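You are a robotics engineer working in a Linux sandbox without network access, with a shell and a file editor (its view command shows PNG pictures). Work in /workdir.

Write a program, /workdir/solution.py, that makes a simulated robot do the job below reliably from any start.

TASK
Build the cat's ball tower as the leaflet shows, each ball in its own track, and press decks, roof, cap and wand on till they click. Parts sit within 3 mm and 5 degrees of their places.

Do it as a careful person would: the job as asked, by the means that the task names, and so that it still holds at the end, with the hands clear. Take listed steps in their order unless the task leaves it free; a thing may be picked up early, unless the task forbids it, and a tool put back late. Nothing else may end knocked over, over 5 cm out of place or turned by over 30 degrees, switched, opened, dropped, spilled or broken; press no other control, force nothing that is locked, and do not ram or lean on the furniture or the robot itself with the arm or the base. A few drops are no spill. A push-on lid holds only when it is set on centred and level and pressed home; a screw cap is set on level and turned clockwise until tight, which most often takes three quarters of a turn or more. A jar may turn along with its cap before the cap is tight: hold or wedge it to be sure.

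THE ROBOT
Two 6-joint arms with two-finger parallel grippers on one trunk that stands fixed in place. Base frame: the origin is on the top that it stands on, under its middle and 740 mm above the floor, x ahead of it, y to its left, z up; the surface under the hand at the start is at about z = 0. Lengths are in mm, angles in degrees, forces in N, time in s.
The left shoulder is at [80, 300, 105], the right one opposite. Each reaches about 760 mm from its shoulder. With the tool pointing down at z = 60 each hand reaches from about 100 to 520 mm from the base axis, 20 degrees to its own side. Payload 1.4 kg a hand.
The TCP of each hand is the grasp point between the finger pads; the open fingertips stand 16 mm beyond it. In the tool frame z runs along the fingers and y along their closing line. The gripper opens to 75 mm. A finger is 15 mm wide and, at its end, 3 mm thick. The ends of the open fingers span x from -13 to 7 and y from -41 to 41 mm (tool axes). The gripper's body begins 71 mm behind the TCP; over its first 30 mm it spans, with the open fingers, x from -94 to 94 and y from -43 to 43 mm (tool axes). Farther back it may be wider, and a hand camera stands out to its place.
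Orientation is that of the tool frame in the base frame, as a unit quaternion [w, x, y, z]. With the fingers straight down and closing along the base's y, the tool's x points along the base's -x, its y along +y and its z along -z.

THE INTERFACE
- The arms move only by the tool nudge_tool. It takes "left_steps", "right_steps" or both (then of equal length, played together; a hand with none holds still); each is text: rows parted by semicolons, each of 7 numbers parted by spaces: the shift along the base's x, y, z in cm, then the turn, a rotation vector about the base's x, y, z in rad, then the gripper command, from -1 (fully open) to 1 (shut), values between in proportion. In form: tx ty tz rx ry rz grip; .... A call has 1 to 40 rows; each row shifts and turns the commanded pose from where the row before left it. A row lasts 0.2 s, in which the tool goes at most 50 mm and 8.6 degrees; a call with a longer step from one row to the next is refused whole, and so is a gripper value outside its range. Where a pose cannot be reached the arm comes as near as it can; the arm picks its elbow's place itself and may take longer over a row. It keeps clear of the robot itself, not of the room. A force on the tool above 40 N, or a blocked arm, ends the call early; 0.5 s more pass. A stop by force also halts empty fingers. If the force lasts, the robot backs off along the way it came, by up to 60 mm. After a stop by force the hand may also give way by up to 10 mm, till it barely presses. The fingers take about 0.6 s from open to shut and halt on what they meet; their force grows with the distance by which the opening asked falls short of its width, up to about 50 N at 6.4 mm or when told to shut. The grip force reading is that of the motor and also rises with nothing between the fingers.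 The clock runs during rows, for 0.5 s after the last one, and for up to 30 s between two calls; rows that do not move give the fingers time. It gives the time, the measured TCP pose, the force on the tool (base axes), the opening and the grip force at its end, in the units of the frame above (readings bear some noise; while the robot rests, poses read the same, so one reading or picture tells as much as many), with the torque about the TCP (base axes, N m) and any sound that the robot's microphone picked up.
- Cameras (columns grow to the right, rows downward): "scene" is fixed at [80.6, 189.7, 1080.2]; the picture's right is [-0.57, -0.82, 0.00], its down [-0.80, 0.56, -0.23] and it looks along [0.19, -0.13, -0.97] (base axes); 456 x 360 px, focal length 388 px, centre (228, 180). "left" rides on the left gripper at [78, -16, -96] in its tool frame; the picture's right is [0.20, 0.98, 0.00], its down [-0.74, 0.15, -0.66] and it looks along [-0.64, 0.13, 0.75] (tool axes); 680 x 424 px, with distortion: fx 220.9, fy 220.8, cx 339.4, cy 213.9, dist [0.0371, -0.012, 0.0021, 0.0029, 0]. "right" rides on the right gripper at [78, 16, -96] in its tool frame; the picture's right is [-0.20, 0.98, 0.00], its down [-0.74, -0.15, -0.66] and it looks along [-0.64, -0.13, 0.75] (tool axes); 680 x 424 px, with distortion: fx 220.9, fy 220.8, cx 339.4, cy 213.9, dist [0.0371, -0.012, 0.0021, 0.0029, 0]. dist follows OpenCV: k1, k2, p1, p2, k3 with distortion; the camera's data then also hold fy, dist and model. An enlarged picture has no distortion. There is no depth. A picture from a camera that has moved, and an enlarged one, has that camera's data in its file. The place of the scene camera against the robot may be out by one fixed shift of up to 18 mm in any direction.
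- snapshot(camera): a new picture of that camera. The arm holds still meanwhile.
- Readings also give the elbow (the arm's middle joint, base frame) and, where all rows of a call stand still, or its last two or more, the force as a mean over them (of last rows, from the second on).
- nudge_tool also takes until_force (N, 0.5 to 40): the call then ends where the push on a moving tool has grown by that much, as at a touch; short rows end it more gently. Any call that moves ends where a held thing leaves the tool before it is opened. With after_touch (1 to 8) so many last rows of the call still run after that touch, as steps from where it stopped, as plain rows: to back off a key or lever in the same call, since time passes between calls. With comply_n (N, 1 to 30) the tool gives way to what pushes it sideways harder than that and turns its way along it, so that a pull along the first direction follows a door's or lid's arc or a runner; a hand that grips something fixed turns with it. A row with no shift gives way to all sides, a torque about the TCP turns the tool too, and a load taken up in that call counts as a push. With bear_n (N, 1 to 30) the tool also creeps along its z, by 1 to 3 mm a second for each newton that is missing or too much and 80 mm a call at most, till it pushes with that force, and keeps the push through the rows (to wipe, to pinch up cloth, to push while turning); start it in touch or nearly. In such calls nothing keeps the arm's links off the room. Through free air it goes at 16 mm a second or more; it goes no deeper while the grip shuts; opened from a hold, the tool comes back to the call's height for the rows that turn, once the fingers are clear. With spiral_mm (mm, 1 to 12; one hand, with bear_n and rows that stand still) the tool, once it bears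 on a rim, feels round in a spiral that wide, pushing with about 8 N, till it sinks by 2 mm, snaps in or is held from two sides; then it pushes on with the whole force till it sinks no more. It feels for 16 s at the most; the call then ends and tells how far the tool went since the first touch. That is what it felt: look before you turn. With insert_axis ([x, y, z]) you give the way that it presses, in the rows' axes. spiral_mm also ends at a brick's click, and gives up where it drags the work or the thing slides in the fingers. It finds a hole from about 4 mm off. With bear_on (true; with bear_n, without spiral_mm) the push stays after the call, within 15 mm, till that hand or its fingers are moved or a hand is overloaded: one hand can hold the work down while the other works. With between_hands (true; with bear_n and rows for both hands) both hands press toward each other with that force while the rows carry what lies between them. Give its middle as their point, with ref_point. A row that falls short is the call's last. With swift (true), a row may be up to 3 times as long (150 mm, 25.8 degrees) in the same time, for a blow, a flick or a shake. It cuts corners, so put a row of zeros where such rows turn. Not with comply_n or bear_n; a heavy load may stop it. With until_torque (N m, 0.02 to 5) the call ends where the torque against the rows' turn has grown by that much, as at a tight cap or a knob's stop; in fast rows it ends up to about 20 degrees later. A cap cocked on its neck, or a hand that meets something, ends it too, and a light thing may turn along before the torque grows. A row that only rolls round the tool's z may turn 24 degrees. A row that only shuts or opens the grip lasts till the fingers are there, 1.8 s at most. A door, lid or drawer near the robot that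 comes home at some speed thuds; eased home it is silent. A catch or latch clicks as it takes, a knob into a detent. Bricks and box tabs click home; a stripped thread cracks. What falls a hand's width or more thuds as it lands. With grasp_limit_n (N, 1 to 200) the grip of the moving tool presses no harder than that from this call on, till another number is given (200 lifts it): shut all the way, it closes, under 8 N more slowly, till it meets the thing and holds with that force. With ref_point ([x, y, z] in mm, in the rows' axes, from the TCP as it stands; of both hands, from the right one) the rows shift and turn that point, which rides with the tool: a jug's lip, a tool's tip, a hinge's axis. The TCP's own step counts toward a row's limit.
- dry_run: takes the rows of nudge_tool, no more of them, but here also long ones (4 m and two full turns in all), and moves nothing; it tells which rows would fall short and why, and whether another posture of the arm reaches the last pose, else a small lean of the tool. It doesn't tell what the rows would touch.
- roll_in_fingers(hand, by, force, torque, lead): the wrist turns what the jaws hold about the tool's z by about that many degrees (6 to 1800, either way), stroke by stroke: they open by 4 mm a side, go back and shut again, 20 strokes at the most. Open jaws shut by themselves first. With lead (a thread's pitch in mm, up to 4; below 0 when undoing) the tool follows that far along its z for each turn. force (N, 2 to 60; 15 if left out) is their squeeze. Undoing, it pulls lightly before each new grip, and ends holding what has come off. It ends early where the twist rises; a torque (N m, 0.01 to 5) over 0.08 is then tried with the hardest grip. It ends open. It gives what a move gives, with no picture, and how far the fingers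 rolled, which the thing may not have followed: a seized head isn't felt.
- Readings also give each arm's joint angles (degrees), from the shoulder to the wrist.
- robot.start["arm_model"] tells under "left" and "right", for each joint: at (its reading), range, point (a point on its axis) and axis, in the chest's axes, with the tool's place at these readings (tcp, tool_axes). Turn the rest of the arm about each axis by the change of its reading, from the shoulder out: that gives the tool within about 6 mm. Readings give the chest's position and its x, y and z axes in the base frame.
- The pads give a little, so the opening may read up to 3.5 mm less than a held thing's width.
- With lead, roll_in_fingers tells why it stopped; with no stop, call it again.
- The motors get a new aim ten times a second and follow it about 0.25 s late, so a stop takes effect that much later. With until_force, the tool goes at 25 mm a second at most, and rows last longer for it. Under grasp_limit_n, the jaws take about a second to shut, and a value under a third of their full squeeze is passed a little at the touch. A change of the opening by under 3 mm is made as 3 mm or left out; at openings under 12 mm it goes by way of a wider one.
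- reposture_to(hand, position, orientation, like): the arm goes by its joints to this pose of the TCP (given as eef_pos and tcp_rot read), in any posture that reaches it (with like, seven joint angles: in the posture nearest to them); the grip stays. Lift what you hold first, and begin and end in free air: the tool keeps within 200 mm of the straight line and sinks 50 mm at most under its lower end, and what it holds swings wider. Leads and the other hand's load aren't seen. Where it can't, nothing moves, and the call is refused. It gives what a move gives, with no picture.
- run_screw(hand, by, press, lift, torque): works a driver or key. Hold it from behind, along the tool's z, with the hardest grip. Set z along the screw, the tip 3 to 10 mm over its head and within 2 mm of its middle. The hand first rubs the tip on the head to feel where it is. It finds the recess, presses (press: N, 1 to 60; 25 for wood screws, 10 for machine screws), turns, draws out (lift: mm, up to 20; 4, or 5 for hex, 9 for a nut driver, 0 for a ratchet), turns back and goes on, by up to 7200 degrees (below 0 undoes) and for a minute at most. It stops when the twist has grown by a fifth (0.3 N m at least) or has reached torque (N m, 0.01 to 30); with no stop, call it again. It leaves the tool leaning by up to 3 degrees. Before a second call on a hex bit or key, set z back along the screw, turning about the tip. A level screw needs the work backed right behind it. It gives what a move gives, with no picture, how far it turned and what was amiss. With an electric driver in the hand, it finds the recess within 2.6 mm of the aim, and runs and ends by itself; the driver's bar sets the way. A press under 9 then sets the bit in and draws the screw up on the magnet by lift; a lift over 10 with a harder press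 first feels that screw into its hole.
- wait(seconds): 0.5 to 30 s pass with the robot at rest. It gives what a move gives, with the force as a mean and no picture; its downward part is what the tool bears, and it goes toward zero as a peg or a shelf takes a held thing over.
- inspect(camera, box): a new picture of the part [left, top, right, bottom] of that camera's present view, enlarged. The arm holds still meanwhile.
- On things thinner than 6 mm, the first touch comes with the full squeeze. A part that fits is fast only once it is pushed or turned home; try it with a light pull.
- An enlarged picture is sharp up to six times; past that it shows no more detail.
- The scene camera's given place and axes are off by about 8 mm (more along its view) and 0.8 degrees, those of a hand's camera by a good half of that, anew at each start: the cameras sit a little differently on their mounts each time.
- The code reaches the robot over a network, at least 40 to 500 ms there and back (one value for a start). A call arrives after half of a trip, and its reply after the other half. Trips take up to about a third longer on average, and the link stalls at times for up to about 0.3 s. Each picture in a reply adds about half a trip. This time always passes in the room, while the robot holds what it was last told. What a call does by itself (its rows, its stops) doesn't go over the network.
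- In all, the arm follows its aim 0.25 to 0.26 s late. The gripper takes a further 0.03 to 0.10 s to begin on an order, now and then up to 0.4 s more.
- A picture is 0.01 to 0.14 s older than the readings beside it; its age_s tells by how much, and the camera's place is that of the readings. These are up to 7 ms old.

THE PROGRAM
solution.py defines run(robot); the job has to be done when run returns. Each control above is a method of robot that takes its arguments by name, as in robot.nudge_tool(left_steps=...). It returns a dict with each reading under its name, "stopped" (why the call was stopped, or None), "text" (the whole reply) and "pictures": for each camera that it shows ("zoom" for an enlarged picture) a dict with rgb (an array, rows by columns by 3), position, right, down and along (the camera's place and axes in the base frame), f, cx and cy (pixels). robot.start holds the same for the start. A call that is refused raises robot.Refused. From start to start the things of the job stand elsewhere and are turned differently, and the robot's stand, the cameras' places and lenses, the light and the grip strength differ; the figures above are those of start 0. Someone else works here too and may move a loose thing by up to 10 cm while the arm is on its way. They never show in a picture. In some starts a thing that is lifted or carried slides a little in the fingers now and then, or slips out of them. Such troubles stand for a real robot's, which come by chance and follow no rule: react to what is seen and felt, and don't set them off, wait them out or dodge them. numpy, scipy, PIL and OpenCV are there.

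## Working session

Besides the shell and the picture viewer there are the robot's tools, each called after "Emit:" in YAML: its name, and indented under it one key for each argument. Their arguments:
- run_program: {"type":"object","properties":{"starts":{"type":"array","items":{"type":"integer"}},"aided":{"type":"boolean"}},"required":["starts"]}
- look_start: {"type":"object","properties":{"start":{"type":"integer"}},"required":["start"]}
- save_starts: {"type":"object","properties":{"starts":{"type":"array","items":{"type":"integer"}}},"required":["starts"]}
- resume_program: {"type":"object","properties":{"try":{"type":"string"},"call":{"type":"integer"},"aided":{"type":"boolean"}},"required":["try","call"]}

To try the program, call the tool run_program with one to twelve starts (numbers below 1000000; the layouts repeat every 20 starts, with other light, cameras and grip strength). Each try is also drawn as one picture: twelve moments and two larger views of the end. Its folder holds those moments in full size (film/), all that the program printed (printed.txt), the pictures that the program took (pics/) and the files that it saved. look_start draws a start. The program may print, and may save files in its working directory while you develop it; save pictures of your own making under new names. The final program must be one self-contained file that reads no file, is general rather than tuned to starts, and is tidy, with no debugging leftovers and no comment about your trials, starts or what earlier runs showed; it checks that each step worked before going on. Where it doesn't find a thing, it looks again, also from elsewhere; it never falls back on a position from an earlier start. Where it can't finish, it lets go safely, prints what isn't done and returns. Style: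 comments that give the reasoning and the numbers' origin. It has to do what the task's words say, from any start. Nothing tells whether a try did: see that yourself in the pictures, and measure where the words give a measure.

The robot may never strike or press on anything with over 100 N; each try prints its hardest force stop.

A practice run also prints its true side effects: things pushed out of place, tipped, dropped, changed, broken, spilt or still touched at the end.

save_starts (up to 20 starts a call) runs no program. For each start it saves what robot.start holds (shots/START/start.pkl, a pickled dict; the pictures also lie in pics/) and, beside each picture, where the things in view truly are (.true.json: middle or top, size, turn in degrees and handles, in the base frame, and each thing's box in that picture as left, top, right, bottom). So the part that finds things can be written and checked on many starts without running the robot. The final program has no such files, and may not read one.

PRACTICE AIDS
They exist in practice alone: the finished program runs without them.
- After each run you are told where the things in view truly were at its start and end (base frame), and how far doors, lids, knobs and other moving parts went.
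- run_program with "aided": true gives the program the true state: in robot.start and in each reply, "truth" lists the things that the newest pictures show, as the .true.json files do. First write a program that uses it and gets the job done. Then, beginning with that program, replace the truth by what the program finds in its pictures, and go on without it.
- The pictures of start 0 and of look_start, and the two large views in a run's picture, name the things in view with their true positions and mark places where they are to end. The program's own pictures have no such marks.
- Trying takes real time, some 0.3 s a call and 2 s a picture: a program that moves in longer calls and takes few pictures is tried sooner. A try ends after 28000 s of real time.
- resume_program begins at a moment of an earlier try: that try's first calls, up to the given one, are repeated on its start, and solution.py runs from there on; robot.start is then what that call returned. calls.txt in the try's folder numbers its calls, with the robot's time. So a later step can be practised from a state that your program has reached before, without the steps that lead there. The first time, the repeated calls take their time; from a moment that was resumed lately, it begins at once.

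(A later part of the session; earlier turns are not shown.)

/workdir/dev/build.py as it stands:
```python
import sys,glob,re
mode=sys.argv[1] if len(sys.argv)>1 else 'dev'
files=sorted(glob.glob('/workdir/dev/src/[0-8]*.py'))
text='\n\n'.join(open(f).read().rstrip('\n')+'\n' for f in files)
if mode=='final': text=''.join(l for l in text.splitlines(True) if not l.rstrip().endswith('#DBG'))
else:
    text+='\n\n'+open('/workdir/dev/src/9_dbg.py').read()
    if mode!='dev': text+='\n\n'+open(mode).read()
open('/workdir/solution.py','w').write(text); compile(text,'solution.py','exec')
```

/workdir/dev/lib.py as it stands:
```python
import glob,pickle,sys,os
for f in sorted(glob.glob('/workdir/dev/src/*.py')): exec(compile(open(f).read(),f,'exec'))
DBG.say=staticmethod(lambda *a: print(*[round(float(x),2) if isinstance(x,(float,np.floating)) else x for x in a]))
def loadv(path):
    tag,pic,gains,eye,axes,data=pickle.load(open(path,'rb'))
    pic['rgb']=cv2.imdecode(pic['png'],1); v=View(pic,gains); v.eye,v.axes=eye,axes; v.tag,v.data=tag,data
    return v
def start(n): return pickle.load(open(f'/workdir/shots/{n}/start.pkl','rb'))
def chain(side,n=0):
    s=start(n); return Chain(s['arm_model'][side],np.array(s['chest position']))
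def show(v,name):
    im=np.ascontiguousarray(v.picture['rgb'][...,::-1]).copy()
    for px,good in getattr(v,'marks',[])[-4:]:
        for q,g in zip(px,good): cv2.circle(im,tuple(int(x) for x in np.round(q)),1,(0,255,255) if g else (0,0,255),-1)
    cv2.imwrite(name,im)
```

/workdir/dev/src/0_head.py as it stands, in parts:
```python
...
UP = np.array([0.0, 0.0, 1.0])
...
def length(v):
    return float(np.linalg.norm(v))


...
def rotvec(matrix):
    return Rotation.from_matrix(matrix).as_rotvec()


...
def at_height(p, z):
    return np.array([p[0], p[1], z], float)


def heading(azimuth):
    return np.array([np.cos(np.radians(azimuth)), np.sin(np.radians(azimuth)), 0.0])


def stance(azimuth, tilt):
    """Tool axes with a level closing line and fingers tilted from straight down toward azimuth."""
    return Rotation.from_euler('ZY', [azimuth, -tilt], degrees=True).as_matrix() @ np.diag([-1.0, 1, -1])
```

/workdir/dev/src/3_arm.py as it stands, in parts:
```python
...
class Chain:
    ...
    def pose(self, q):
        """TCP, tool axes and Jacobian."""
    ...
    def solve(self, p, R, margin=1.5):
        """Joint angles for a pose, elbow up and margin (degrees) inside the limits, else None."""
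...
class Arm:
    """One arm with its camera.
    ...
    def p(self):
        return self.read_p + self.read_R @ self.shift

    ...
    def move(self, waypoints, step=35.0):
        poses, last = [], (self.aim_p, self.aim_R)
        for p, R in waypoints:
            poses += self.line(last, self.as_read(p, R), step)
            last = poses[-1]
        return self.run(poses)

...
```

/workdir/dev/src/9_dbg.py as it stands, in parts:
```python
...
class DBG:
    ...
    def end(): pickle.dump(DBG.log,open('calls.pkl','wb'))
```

```bash
cd /workdir && python3 - <<'EOF'
import pickle,numpy as np,glob
np.set_printoptions(precision=2,suppress=True,linewidth=200)
for f in sorted(glob.glob('runs/009*/id.pkl')):
    out=pickle.load(open(f,'rb')); print(f)
    keys=list(dict.fromkeys((o[0],o[1]) for o in out))
    for k in keys:
        e=np.array([o[4]-o[2] for o in out if (o[0],o[1])==k]); p=np.array([o[5] for o in out if (o[0],o[1])==k])
        print(f'{k[0]:5s}{k[1]:9s}','mean',e.mean(0),'std',e.std(0),'p std',p.std(0))
EOF
```

```text
runs/009_start1/id.pkl
all  a2.2x.8   mean [ 0.07  0.23  0.22  0.21 -0.09  0.16] std [0.11 0.19 0.24 0.31 0.19 0.12] p std [1.01 1.11 1.  ]
all  b2.4x.87  mean [ 0.04  0.33  0.04  0.12 -0.    0.12] std [0.08 0.14 0.16 0.18 0.16 0.1 ] p std [0.91 0.63 0.69]
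all  c slow    mean [ 0.03  0.11  0.27 -0.16  0.01  0.06] std [0.08 0.16 0.26 0.18 0.1  0.11] p std [0.67 0.56 0.89]
all  d ramp    mean [-0.07  0.05  0.36 -0.42  0.28  0.02] std [0.08 0.21 0.25 0.15 0.06 0.1 ] p std [0.63 0.47 0.47]
all  e lin12   mean [ 0.06  0.35 -0.09  0.16  0.    0.22] std [0.1  0.12 0.2  0.2  0.19 0.1 ] p std [0.68 0.69 0.96]
all  f lin8    mean [-0.02  0.33 -0.1   0.13 -0.    0.15] std [0.12 0.15 0.23 0.28 0.22 0.14] p std [0.83 0.96 1.13]
fine a2.2x.8   mean [ 0.13  0.7  -0.47  0.36 -0.05  0.31] std [0.04 0.05 0.09 0.18 0.2  0.03] p std [0.65 0.73 0.46]
fine b2.4x.87  mean [ 0.04  0.61 -0.42  0.17 -0.02  0.29] std [0.06 0.05 0.   0.13 0.22 0.03] p std [0.47 0.75 0.28]
fine c slow    mean [ 0.05  0.48 -0.23 -0.06 -0.02  0.29] std [0.05 0.05 0.08 0.13 0.11 0.03] p std [0.49 0.42 0.35]
fine d ramp    mean [ 0.03  0.36 -0.11 -0.51 -0.38  0.26] std [0.04 0.03 0.03 0.13 0.06 0.05] p std [0.48 0.26 0.23]
fine e lin12   mean [ 0.02  0.32 -0.05 -0.12  0.03  0.23] std [0.06 0.04 0.05 0.14 0.18 0.04] p std [0.54 0.7  0.39]
fine f lin8    mean [-0.01  0.25 -0.02 -0.12  0.13  0.21] std [0.07 0.   0.   0.25 0.23 0.03] p std [0.88 0.61 0.55]
runs/009_start2/id.pkl
all  a2.2x.8   mean [-0.05  0.22  0.24  0.13 -0.2  -0.04] std [0.08 0.18 0.25 0.21 0.12 0.22] p std [1.21 0.65 1.15]
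all  b2.4x.87  mean [-0.07  0.27  0.26 -0.01 -0.11  0.03] std [0.12 0.2  0.24 0.15 0.1  0.15] p std [0.8  0.84 0.5 ]
all  c slow    mean [-0.06  0.02  0.56 -0.33 -0.05 -0.13] std [0.07 0.13 0.2  0.14 0.09 0.09] p std [0.4  0.38 0.96]
all  d ramp    mean [-0.22  0.01  0.46 -0.42 -0.01 -0.32] std [0.08 0.1  0.14 0.1  0.11 0.11] p std [0.51 0.36 0.37]
all  e lin12   mean [-0.14  0.32  0.11 -0.05 -0.17 -0.02] std [0.08 0.13 0.13 0.16 0.06 0.07] p std [0.53 0.63 0.84]
all  f lin8    mean [-0.19  0.36 -0.06  0.08 -0.22 -0.1 ] std [0.08 0.13 0.21 0.28 0.18 0.17] p std [0.94 0.84 1.49]
fine a2.2x.8   mean [-0.12  0.72 -0.18  0.24 -0.18  0.  ] std [0.06 0.11 0.05 0.15 0.16 0.  ] p std [0.63 0.35 0.67]
fine b2.4x.87  mean [-0.12  0.58 -0.17 -0.   -0.21  0.  ] std [0.07 0.05 0.04 0.16 0.11 0.  ] p std [0.56 0.48 0.39]
fine c slow    mean [-0.19  0.44 -0.04 -0.27 -0.37  0.  ] std [0.07 0.06 0.08 0.14 0.07 0.  ] p std [0.46 0.51 0.34]
fine d ramp    mean [-0.16  0.32  0.14 -0.52 -0.5  -0.04] std [0.07 0.04 0.04 0.09 0.06 0.05] p std [0.36 0.49 0.24]
fine e lin12   mean [-0.16  0.23  0.17 -0.25 -0.13 -0.05] std [0.07 0.04 0.03 0.12 0.11 0.05] p std [0.39 0.46 0.26]
fine f lin8    mean [-0.19  0.15  0.18 -0.21 -0.19 -0.09] std [0.06 0.   0.04 0.17 0.13 0.03] p std [0.72 0.56 0.39]
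runs/009_start3/id.pkl
all  a2.2x.8   mean [ 0.02  0.4  -0.02  0.3  -0.11  0.12] std [0.08 0.1  0.12 0.25 0.14 0.12] p std [0.84 0.6  0.81]
all  b2.4x.87  mean [ 0.03  0.38  0.03  0.18 -0.03  0.15] std [0.06 0.12 0.15 0.12 0.18 0.11] p std [0.58 0.81 0.73]
all  c slow    mean [-0.01  0.17  0.16 -0.02 -0.06  0.02] std [0.08 0.11 0.19 0.11 0.1  0.07] p std [0.3  0.47 0.39]
all  d ramp    mean [-0.05  0.12  0.26 -0.27  0.25 -0.02] std [0.06 0.1  0.17 0.1  0.11 0.12] p std [0.51 0.3  0.49]
all  e lin12   mean [ 0.03  0.43 -0.1   0.17 -0.04  0.16] std [0.1  0.1  0.14 0.14 0.18 0.08] p std [0.84 0.86 0.67]
all  f lin8    mean [ 0.04  0.42 -0.15  0.19 -0.02  0.14] std [0.08 0.13 0.14 0.27 0.19 0.16] p std [0.98 0.75 1.52]
fine a2.2x.8   mean [ 0.16  0.79 -0.66  0.43 -0.05  0.31] std [0.05 0.05 0.06 0.14 0.24 0.  ] p std [0.57 0.75 0.39]
fine b2.4x.87  mean [ 0.13  0.68 -0.48  0.18  0.04  0.29] std [0.04 0.05 0.05 0.07 0.19 0.04] p std [0.38 0.72 0.27]
fine c slow    mean [ 0.09  0.52 -0.25  0.02 -0.08  0.26] std [0.07 0.07 0.08 0.11 0.09 0.05] p std [0.47 0.57 0.29]
fine d ramp    mean [ 0.1   0.4  -0.07 -0.38 -0.22  0.21] std [0.06 0.05 0.05 0.08 0.05 0.03] p std [0.3  0.48 0.24]
fine e lin12   mean [0.12 0.29 0.   0.09 0.08 0.21] std [0.05 0.05 0.05 0.12 0.19 0.03] p std [0.36 0.66 0.19]
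fine f lin8    mean [0.13 0.23 0.01 0.06 0.16 0.21] std [0.06 0.   0.05 0.23 0.19 0.  ] p std [0.75 0.78 0.54]
```

```bash
cd /workdir && cat > dev/press_ws.py <<'EOF'
exec(open('/workdir/dev/lib.py').read())
C=chain('right'); base=at_height(C.points[0],0)
print(np.degrees(C.limits).round(0).tolist()); print(C.points,C.axes,C.tcp,np.degrees(C.home))
K=np.array([80,80,80,10,10,10.])
for z in (78,123,167,192,211,230):
  for r in (330,380,430,480,540):
    s=''
    for tilt in (10,15,20,25,30,35,40,45,50,60):
        S=stance(0,tilt); p=base+[r,0,z]-S@[0,0,8]
        q=C.solve(p,S); up=C.solve(p+40*UP,S)
        if q is None: s+='      -    '; continue
        J=C.pose(q)[2]; dq=J.T@np.r_[0,0,-.030,0,0,0]/K
        s+=f' {np.degrees(q[3]):4.0f}+{np.degrees(dq[3]):2.0f}{" " if up is not None else "!"}  '
    print(z,r,s)
for n in range(20):
    import json
    T={}
    for f in glob.glob(f'shots/{n}/pics/*.true.json'):
        for t in json.load(open(f))['things']: T[t['name']]=np.array(t['centre'])
    f=T['ball tower foot']
    print(n,f[:2],round(length((f-[60,300,0])[:2])),round(length((f-[60,-300,0])[:2])),[round(length((T[k]-[60,-300,0])[:2])) for k in('catnip pot','vented cap','tower roof','narrow deck','teaser wand') if k in T])
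EOF
python3 dev/press_ws.py
```

```text
[[-148.0, 173.0], [-88.0, 118.0], [2.0, 175.0], [-88.0, 88.0], [2.0, 178.0], [-118.0, 118.0]]
[[  60.2 -300.    64.2]
 [  80.2 -299.8  105.1]
 [ 195.8 -298.8  342.5]
 [ 447.3 -296.7  361. ]
 [ 485.2 -296.4  286.2]
 [ 444.9 -296.4  251.8]] [[ 0.  0.  1.]
 [-0.  1.  0.]
 [-0.  1.  0.]
 [-0.  1.  0.]
 [-1. -0.  0.]
 [-0.  0. -1.]] [ 398.1 -294.9  121.8] [ 0.5 26.  73.6 81.7 89.4  0.7]
78 330    59+-0      53+ 3      47+ 7      40+11      34+14      28+17      21+21      14+24       7+27      -8+32   
78 380    63+-0      56+ 3      48+ 7      41+11      34+14      27+17      20+21      12+24       4+27     -13+32   
78 430    69+-0      61+ 3      52+ 7      44+11      36+14      28+17      20+21      12+24       4+27     -15+32   
78 480    85+-0!     70+ 3      60+ 7      50+11      41+14      32+17      23+21      14+24       5+27     -13+32   
78 540       -          -          -       64+11!     51+14      40+17      29+21      20+24      10+27      -9+32   
123 330    69+-0      63+ 3      57+ 7      51+11      44+14      38+17      32+21      25+24      19+27       5+32   
123 380    73+-0      66+ 3      59+ 7      51+11      44+14      37+17      30+21      23+24      15+27      -1+32   
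123 430    81+-0!     72+ 3      63+ 7      55+11      46+14      38+17      30+21      22+24      14+27      -3+32   
123 480       -          -       72+ 7!     61+11      51+14      42+17      33+21      24+24      15+27      -3+32   
123 540       -          -          -          -       63+14!     50+17      39+21      29+24      19+27       0+32   
167 330    80+-0!     73+ 3      67+ 7      61+11      54+14      48+17      42+21      36+24      29+27      16+32   
167 380    85+-0!     77+ 3!     69+ 7      62+11      54+14      47+17      40+21      33+24      25+27      10+32   
167 430       -       85+ 3!     74+ 7!     65+11      57+14      49+17      40+21      32+24      24+27       8+32   
167 480       -          -          -       74+11!     62+14      52+17      43+21      34+24      25+27       7+32   
167 540       -          -          -          -          -       64+17!     51+21      40+24      29+27      10+32   
192 330    86+-0!     79+ 3!     73+ 7      67+11      60+14      54+17      47+21      41+24      35+27      21+32   
192 380       -       84+ 3!     75+ 7!     68+11      60+14      53+17      46+21      38+24      31+27      16+32   
192 430       -          -       82+ 7!     72+11!     63+14      55+17      46+21      38+24      30+27      13+32   
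192 480       -          -          -          -       70+14!     59+17      49+21      40+24      31+27      13+32   
192 540       -          -          -          -          -          -       59+21!     46+24      35+27      15+32   
211 330       -       84+ 3!     78+ 7!     71+11      65+14      58+17      52+21      45+24      39+27      25+32   
211 380       -          -       81+ 7!     73+11      65+14      58+17      50+21      43+24      35+27      20+32   
211 430       -          -          -       78+11!     68+14      59+17      51+21      42+24      34+27      18+32   
211 480       -          -          -          -       78+14!     65+17!     54+21      45+24      35+27      17+32   
211 540       -          -          -          -          -          -       67+21!     52+24!     40+27      20+32   
230 330       -          -       83+ 7!     76+11!     69+14      62+17      56+21      49+24      43+27      29+32   
230 380       -          -          -       78+11!     70+14      62+17      55+21      47+24      40+27      25+32   
230 430       -          -          -       86+11!     74+14!     64+17      56+21      47+24      39+27      22+32   
230 480       -          -          -          -          -       71+17!     60+21      49+24      40+27      22+32   
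230 540       -          -          -          -          -          -          -       58+24!     45+27      24+32   
0 [365. -41.] 457 400 [201, 272, 258, 387]
1 [372. -54.] 472 397 [215, 283, 246, 388, 451]
2 [362. -56.] 467 388 [199, 270, 268, 390]
3 [325. -99.] 479 333 [176, 246, 228, 360, 432]
4 [367.  42.] 401 460 [267, 334, 282, 431, 485]
5 [326.   6.] 396 405 [236, 213, 346, 416]
6 [373. -41.] 463 406 [228, 295, 254, 398]
7 [320. -38.] 426 369 [183, 252, 226, 361, 431]
8 [379.  62.] 398 482 [267, 321, 235, 393, 426]
9 [379. -87.] 502 384 [193, 263, 292, 392, 484]
10 [337.   5.] 405 412 [237, 297, 229, 383, 428]
11 [359. -67.] 473 379 [215, 285, 257, 393]
12 [344.   0.] 413 413 [211, 280, 246, 386, 451]
13 [375. -91.] 502 378 [214, 285, 265, 398, 470]
14 [ 380. -150.] 552 353 [200, 271, 287, 397, 485]
15 [326.  60.] 358 448 [239, 290, 203, 361, 395]
16 [377. -95.] 506 378 [211, 283, 260, 394, 465]
17 [ 326. -112.] 490 326 [177, 248, 244, 367, 446]
18 [ 377. -141.] 543 355 [227, 280, 355, 412, 521]
19 [366. -49.] 464 396 [232, 299, 255, 400, 459]
```

```bash
cd /workdir && cat > dev/exp4.py <<'EOF'
def run(robot):
  out=[]
  try:
    A=Arm(robot,'right')
    A.move([(at_height(A.p,135),A.R),(A.base+heading(0)*300+200*UP,stance(0,30))])
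    for z in (25,100,170,260):
      for tilt in (12,30,45):
        for off in (0,45,-45,80):
          for r in (130,160,190,220,250,280):
            p0=A.base+[r,0,z]; S0=stance(off,tilt)
            if A.chain.solve(p0,S0) is None: continue
            rows=' '.join(f'{v:.4f}' for v in (*(p0-A.aim_p)/10,*rotvec(S0@A.aim_R.T),-1))
            t=robot.dry_run(right_steps=rows); t.pop('truth',None)
            out.append((z,tilt,off,r,t))
            if 'body' not in t['text'] and 'short by' not in t['text']: break
  finally:
    pickle.dump(out,open('id.pkl','wb')); DBG.end()
EOF
python3 dev/build.py dev/exp4.py
python3 - <<'EOF'
import glob,json,cv2,numpy as np
ims=[]
for n in range(20):
    im=cv2.imread(f'/workdir/shots/{n}/pics/000_left.png') if glob.glob(f'/workdir/shots/{n}/pics/000_left.png') else cv2.imread(glob.glob(f'/workdir/shots/{n}/pics/*left.png')[0])
    im=cv2.rotate(im,cv2.ROTATE_180)[0:230,120:520]
    cv2.putText(im,str(n),(3,15),0,.6,(0,0,255),2); ims.append(im)
cv2.imwrite('/workdir/pics/a.png',np.vstack([np.hstack(ims[i:i+5]) for i in range(0,20,5)]))
EOF
```

```text
(no output)
```

Emit:
run_program:
  starts: [1]
  aided: true

```text
start 1: the program ran to its end; ended at 7 s after 57 calls; force stops 0; side effects: none; picture: runs/010_start1/film.png
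truly, at the start (base frame, mm): ball tower foot middle [372.0, -54.0, 30.0], turned -92.0 degrees; track ball middle [274.0, 274.0, 22.0], turned -87.0 degrees; track ball middle [278.0, 204.0, 22.0], turned -87.0 degrees; track ball middle [283.0, 134.0, 22.0], turned -87.0 degrees; catnip pot middle [266.0, -239.0, 28.0], turned -95.0 degrees; wide deck middle [431.0, 213.0, 33.0], turned -87.0 degrees; narrow deck middle [447.0, -321.0, 33.0], turned -95.0 degrees; tower roof middle [296.0, -370.0, 24.0], turned -95.0 degrees; vented cap middle [338.0, -246.0, 16.0], turned -95.0 degrees; teaser wand middle [491.0, -433.0, 59.0], turned -95.0 degrees; parts tray middle [380.0, -335.0, 9.0], turned -95.0 degrees; parts tray middle [386.0, 210.0, 7.0], turned -87.0 degrees; leaflet middle [664.0, 256.0, 133.0], turned -90.0 degrees; orange t-shirt middle [673.0, -141.0, 32.0], its own corners (two of the hem, then the upper outer ends) [[594.0, -145.0, 1.0], [666.0, -137.0, 1.0], [722.0, -239.0, 1.0], [618.0, -64.0, 1.0]], the middle of its top edge [757.0, -164.0, 5.0], 21% lying open
truly, at the end (base frame, mm): ball tower foot middle [372.0, -54.0, 30.0], turned -92.0 degrees; track ball middle [274.0, 274.0, 22.0], turned -87.0 degrees; track ball middle [278.0, 204.0, 22.0], turned -87.0 degrees; track ball middle [283.0, 134.0, 22.0], turned -87.0 degrees; catnip pot middle [266.0, -239.0, 28.0], turned -95.0 degrees; wide deck middle [431.0, 213.0, 33.0], turned -87.0 degrees; narrow deck middle [447.0, -321.0, 33.0], turned -95.0 degrees; tower roof middle [296.0, -370.0, 24.0], turned -95.0 degrees; vented cap middle [338.0, -246.0, 16.0], turned -95.0 degrees; teaser wand middle [491.0, -433.0, 59.0], turned -95.0 degrees; parts tray middle [386.0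, 210.0, 7.0], turned -87.0 degrees; parts tray middle [380.0, -335.0, 9.0], turned -95.0 degrees; leaflet middle [664.0, 256.0, 133.0], turned -90.0 degrees; orange t-shirt middle [673.0, -141.0, 32.0], its own corners (two of the hem, then the upper outer ends) [[594.0, -145.0, 1.0], [666.0, -137.0, 1.0], [722.0, -239.0, 1.0], [618.0, -64.0, 1.0]], the middle of its top edge [757.0, -164.0, 5.0], 21% lying open
```

View /workdir/pics/a.png

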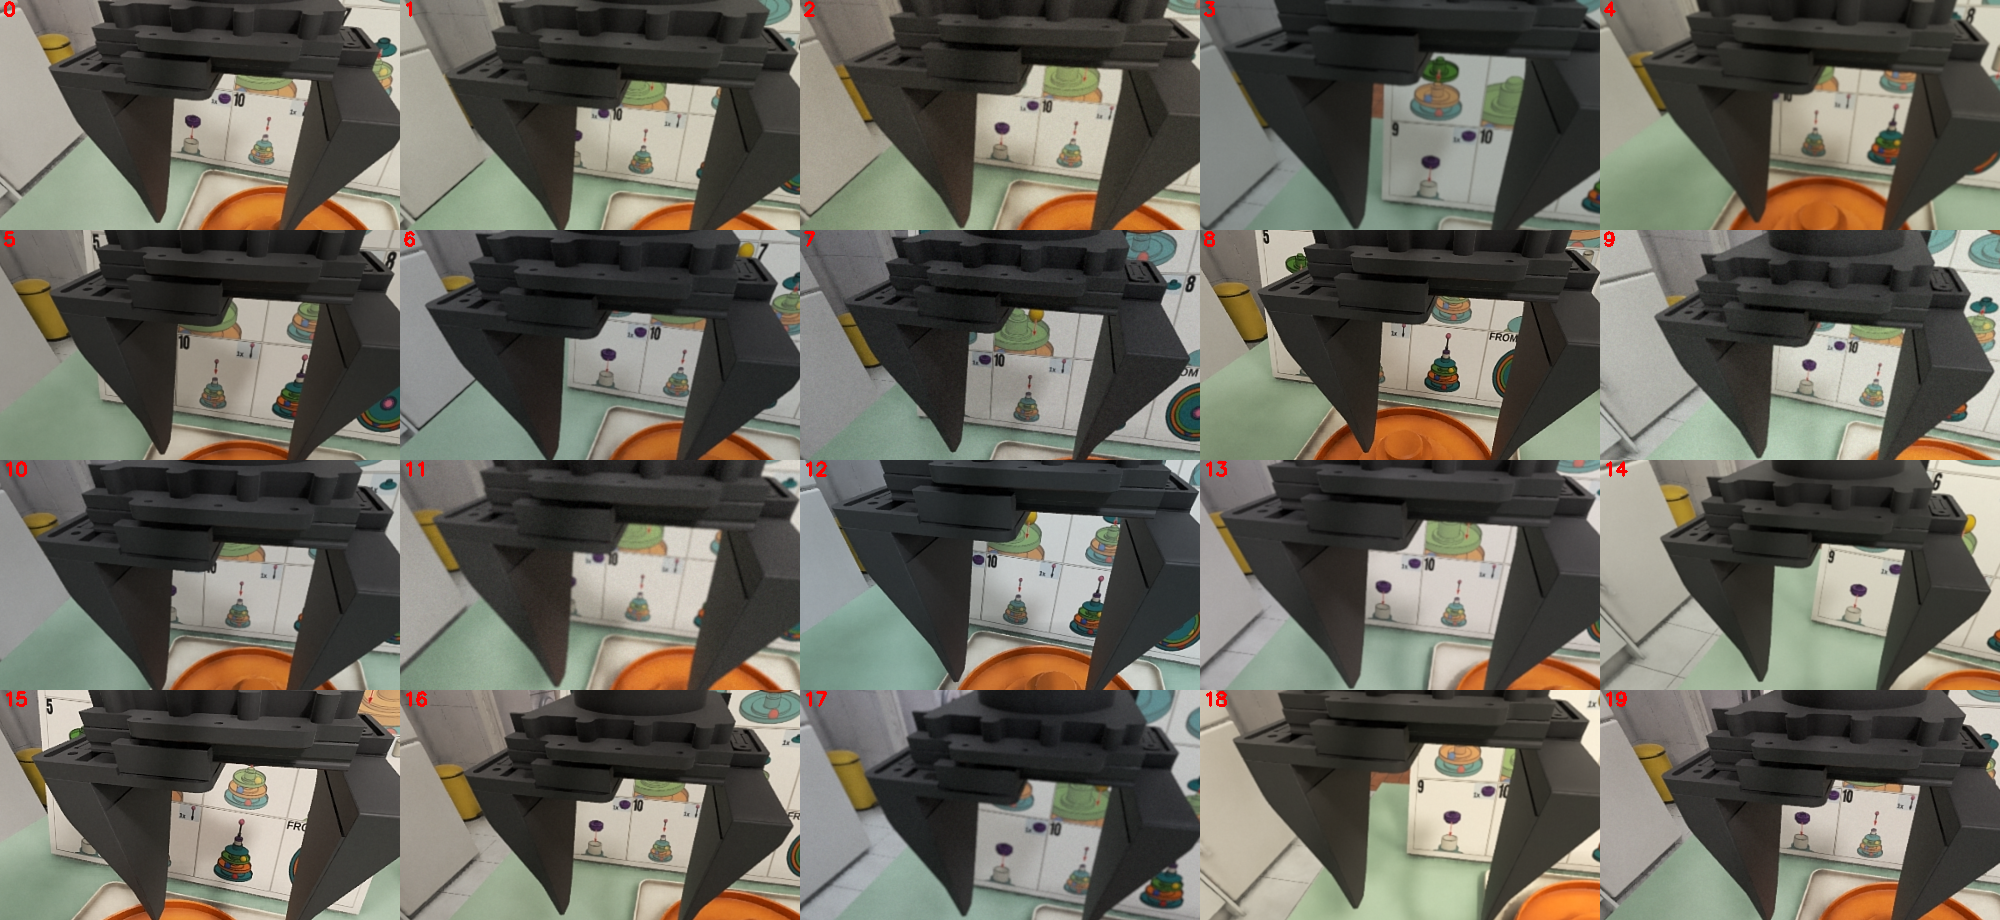

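```bash
cd /workdir && cat > /tmp/a.py <<'EOF'
exec(open('/workdir/dev/lib.py').read())
out=pickle.load(open('runs/010_start1/id.pkl','rb'))
seen=set()
for z,tilt,off,r,t in out:
    S=stance(off,tilt); cam=np.array([r,0,z])+S@[78,16,-96]
    txt=t['text'].replace('\n',' | ')
    print(z,tilt,off,r,'cam r %.0f z %.0f'%(length(cam[:2]),cam[2]),txt[-150:] if len(seen)>0 else t); seen.add(1)
EOF
python3 /tmp/a.py | cut -c1-330
```

```text
25 12 0 130 cam r 37 z 103 {'stopped': None, 'text': "right hand would fall short: row 1 (row 1: the arm would meet the robot's body; short by 68.0 mm and 5.0 degrees; no clear posture reaches the last pose from here; it does with the tool turned by [-29.0, 0.0, -6.0] degrees about the base axes)", 'right hand would fall short':
25 12 0 160 cam r 66 z 103 mm and 3.0 degrees; no clear posture reaches the last pose from here; it does with the tool turned by [-10.0, 11.0, -2.0] degrees about the base axes)
25 12 0 190 cam r 95 z 103 every row is in reach
25 12 45 130 cam r 76 z 103 every row is in reach
25 12 -45 130 cam r 108 z 103 every row is in reach
25 12 80 130 cam r 134 z 103 every row is in reach
25 30 0 130 cam r 22 z 69 uld fall short: row 1 (row 1: the arm would meet the robot's body; short by 95.0 mm and 0.0 degrees; no clear posture reaches the last pose from here)
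25 30 0 160 cam r 47 z 69 m and 0.0 degrees; no clear posture reaches the last pose from here; it does with the tool turned by [-18.0, 21.0, -11.0] degrees about the base axes)
25 30 0 190 cam r 76 z 69  mm and 0.0 degrees; no clear posture reaches the last pose from here; it does with the tool turned by [-13.0, 0.0, -8.0] degrees about the base axes)
25 30 0 220 cam r 106 z 69 every row is in reach
25 30 45 130 cam r 80 z 69 every row is in reach
25 30 -45 130 cam r 110 z 69 every row is in reach
25 30 80 130 cam r 146 z 69 0 mm and 1.0 degrees; no clear posture reaches the last pose from here; it does with the tool turned by [-9.0, 11.0, 5.0] degrees about the base axes)
25 30 80 160 cam r 167 z 69 every row is in reach
25 45 0 130 cam r 17 z 38 ld fall short: row 1 (row 1: the arm would meet the robot's body; short by 113.0 mm and 7.0 degrees; no clear posture reaches the last pose from here)
25 45 0 160 cam r 40 z 38 m and 6.0 degrees; no clear posture reaches the last pose from here; it does with the tool turned by [-15.0, 21.0, -15.0] degrees about the base axes)
25 45 0 190 cam r 69 z 38 mm and 4.0 degrees; no clear posture reaches the last pose from here; it does with the tool turned by [-11.0, 0.0, -11.0] degrees about the base axes)
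25 45 0 220 cam r 98 z 38 every row is in reach
25 45 45 130 cam r 82 z 38 mm and 17.0 degrees; no clear posture reaches the last pose from here; it does with the tool turned by [-11.0, 11.0, 0.0] degrees about the base axes)
25 45 45 160 cam r 98 z 38  mm and 5.0 degrees; no clear posture reaches the last pose from here; it does with the tool turned by [-11.0, 11.0, 0.0] degrees about the base axes)
25 45 45 190 cam r 119 z 38 every row is in reach
25 45 -45 130 cam r 112 z 38 every row is in reach
25 45 80 190 cam r 193 z 38 every row is in reach
100 12 0 130 cam r 37 z 178  mm and 0.0 degrees; no clear posture reaches the last pose from here; it does with the tool turned by [-15.0, 0.0, -3.0] degrees about the base axes)
100 12 0 160 cam r 66 z 178 every row is in reach
100 12 45 130 cam r 76 z 178 every row is in reach
100 12 -45 130 cam r 108 z 178 every row is in reach
100 12 80 130 cam r 134 z 178 every row is in reach
100 30 0 130 cam r 22 z 144 m and 0.0 degrees; no clear posture reaches the last pose from here; it does with the tool turned by [-18.0, 21.0, -11.0] degrees about the base axes)
100 30 0 160 cam r 47 z 144  mm and 0.0 degrees; no clear posture reaches the last pose from here; it does with the tool turned by [-9.0, 11.0, -5.0] degrees about the base axes)
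100 30 0 190 cam r 76 z 144 every row is in reach
100 30 45 130 cam r 80 z 144 every row is in reach
100 30 -45 130 cam r 110 z 144 every row is in reach
100 30 80 130 cam r 146 z 144 every row is in reach
100 45 0 130 cam r 17 z 113 m and 5.0 degrees; no clear posture reaches the last pose from here; it does with the tool turned by [-15.0, 21.0, -15.0] degrees about the base axes)
100 45 0 160 cam r 40 z 113 mm and 4.0 degrees; no clear posture reaches the last pose from here; it does with the tool turned by [-21.0, 0.0, -21.0] degrees about the base axes)
100 45 0 190 cam r 69 z 113 .0 mm and 3.0 degrees; no clear posture reaches the last pose from here; it does with the tool turned by [0.0, 15.0, 0.0] degrees about the base axes)
100 45 0 220 cam r 98 z 113 every row is in reach
100 45 45 130 cam r 82 z 113 every row is in reach
100 45 -45 130 cam r 112 z 113 every row is in reach
100 45 80 190 cam r 193 z 113 every row is in reach
170 12 0 130 cam r 37 z 248 every row is in reach
170 12 45 130 cam r 76 z 248 every row is in reach
170 12 -45 130 cam r 108 z 248 every row is in reach
170 12 80 220 cam r 209 z 248 every row is in reach
170 30 0 130 cam r 22 z 214 every row is in reach
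170 30 45 130 cam r 80 z 214 every row is in reach
170 30 -45 130 cam r 110 z 214 every row is in reach
170 30 80 250 cam r 241 z 214 every row is in reach
170 45 0 130 cam r 17 z 183 every row is in reach
170 45 45 160 cam r 98 z 183 every row is in reach
170 45 -45 160 cam r 130 z 183 every row is in reach
260 30 0 160 cam r 47 z 304 every row is in reach
260 45 0 130 cam r 17 z 273 every row is in reach
260 45 45 220 cam r 143 z 273 every row is in reach
260 45 -45 220 cam r 175 z 273 every row is in reach
```

```bash
cd /workdir
cat > /tmp/a.py <<'EOF'
exec(open('/workdir/dev/lib.py').read())
ims=[]
for ids in ((1,2,5),(3,4,7)):
    b=0; row=[]
    for i in ids:
        v=loadv(f'runs/007_start1/v/{i:03d}.pkl'); b=np.maximum(b,v.hsv[...,2]); row.append((b*255).clip(0,255).astype(np.uint8))
    ims.append(np.hstack(row))
cv2.imwrite('pics/a.png',np.vstack(ims))
T,L=pickle.load(open('runs/005_start7/log.pkl','rb'))
print([(l[0],l[1]) for l in L])
ims=[cv2.rotate((l[4]['rgb'] if 'rgb' in l[4] else l[4]['pictures']['zoom']['rgb'])[...,::-1],cv2.ROTATE_180) for l in L if l[0] in('vented cap','teaser wand','catnip pot')][:6]
cv2.imwrite('pics/b.png',np.vstack([np.hstack([cv2.resize(i,(680,424)) for i in ims[k:k+3]]) for k in range(0,len(ims)//3*3,3)]))
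EOF
python3 /tmp/a.py
```

```text
[('narrow deck', 'right'), ('narrow deck', 'right'), ('tower roof', 'right'), ('tower roof', 'right'), ('vented cap', 'right'), ('vented cap', 'right'), ('catnip pot', 'right'), ('catnip pot', 'right'), ('teaser wand', 'right'), ('teaser wand', 'right'), ('ball tower foot', 'right'), ('ball tower foot', 'right'), ('wide deck', 'left'), ('wide deck', 'left'), ('track ball', 'left')]
```

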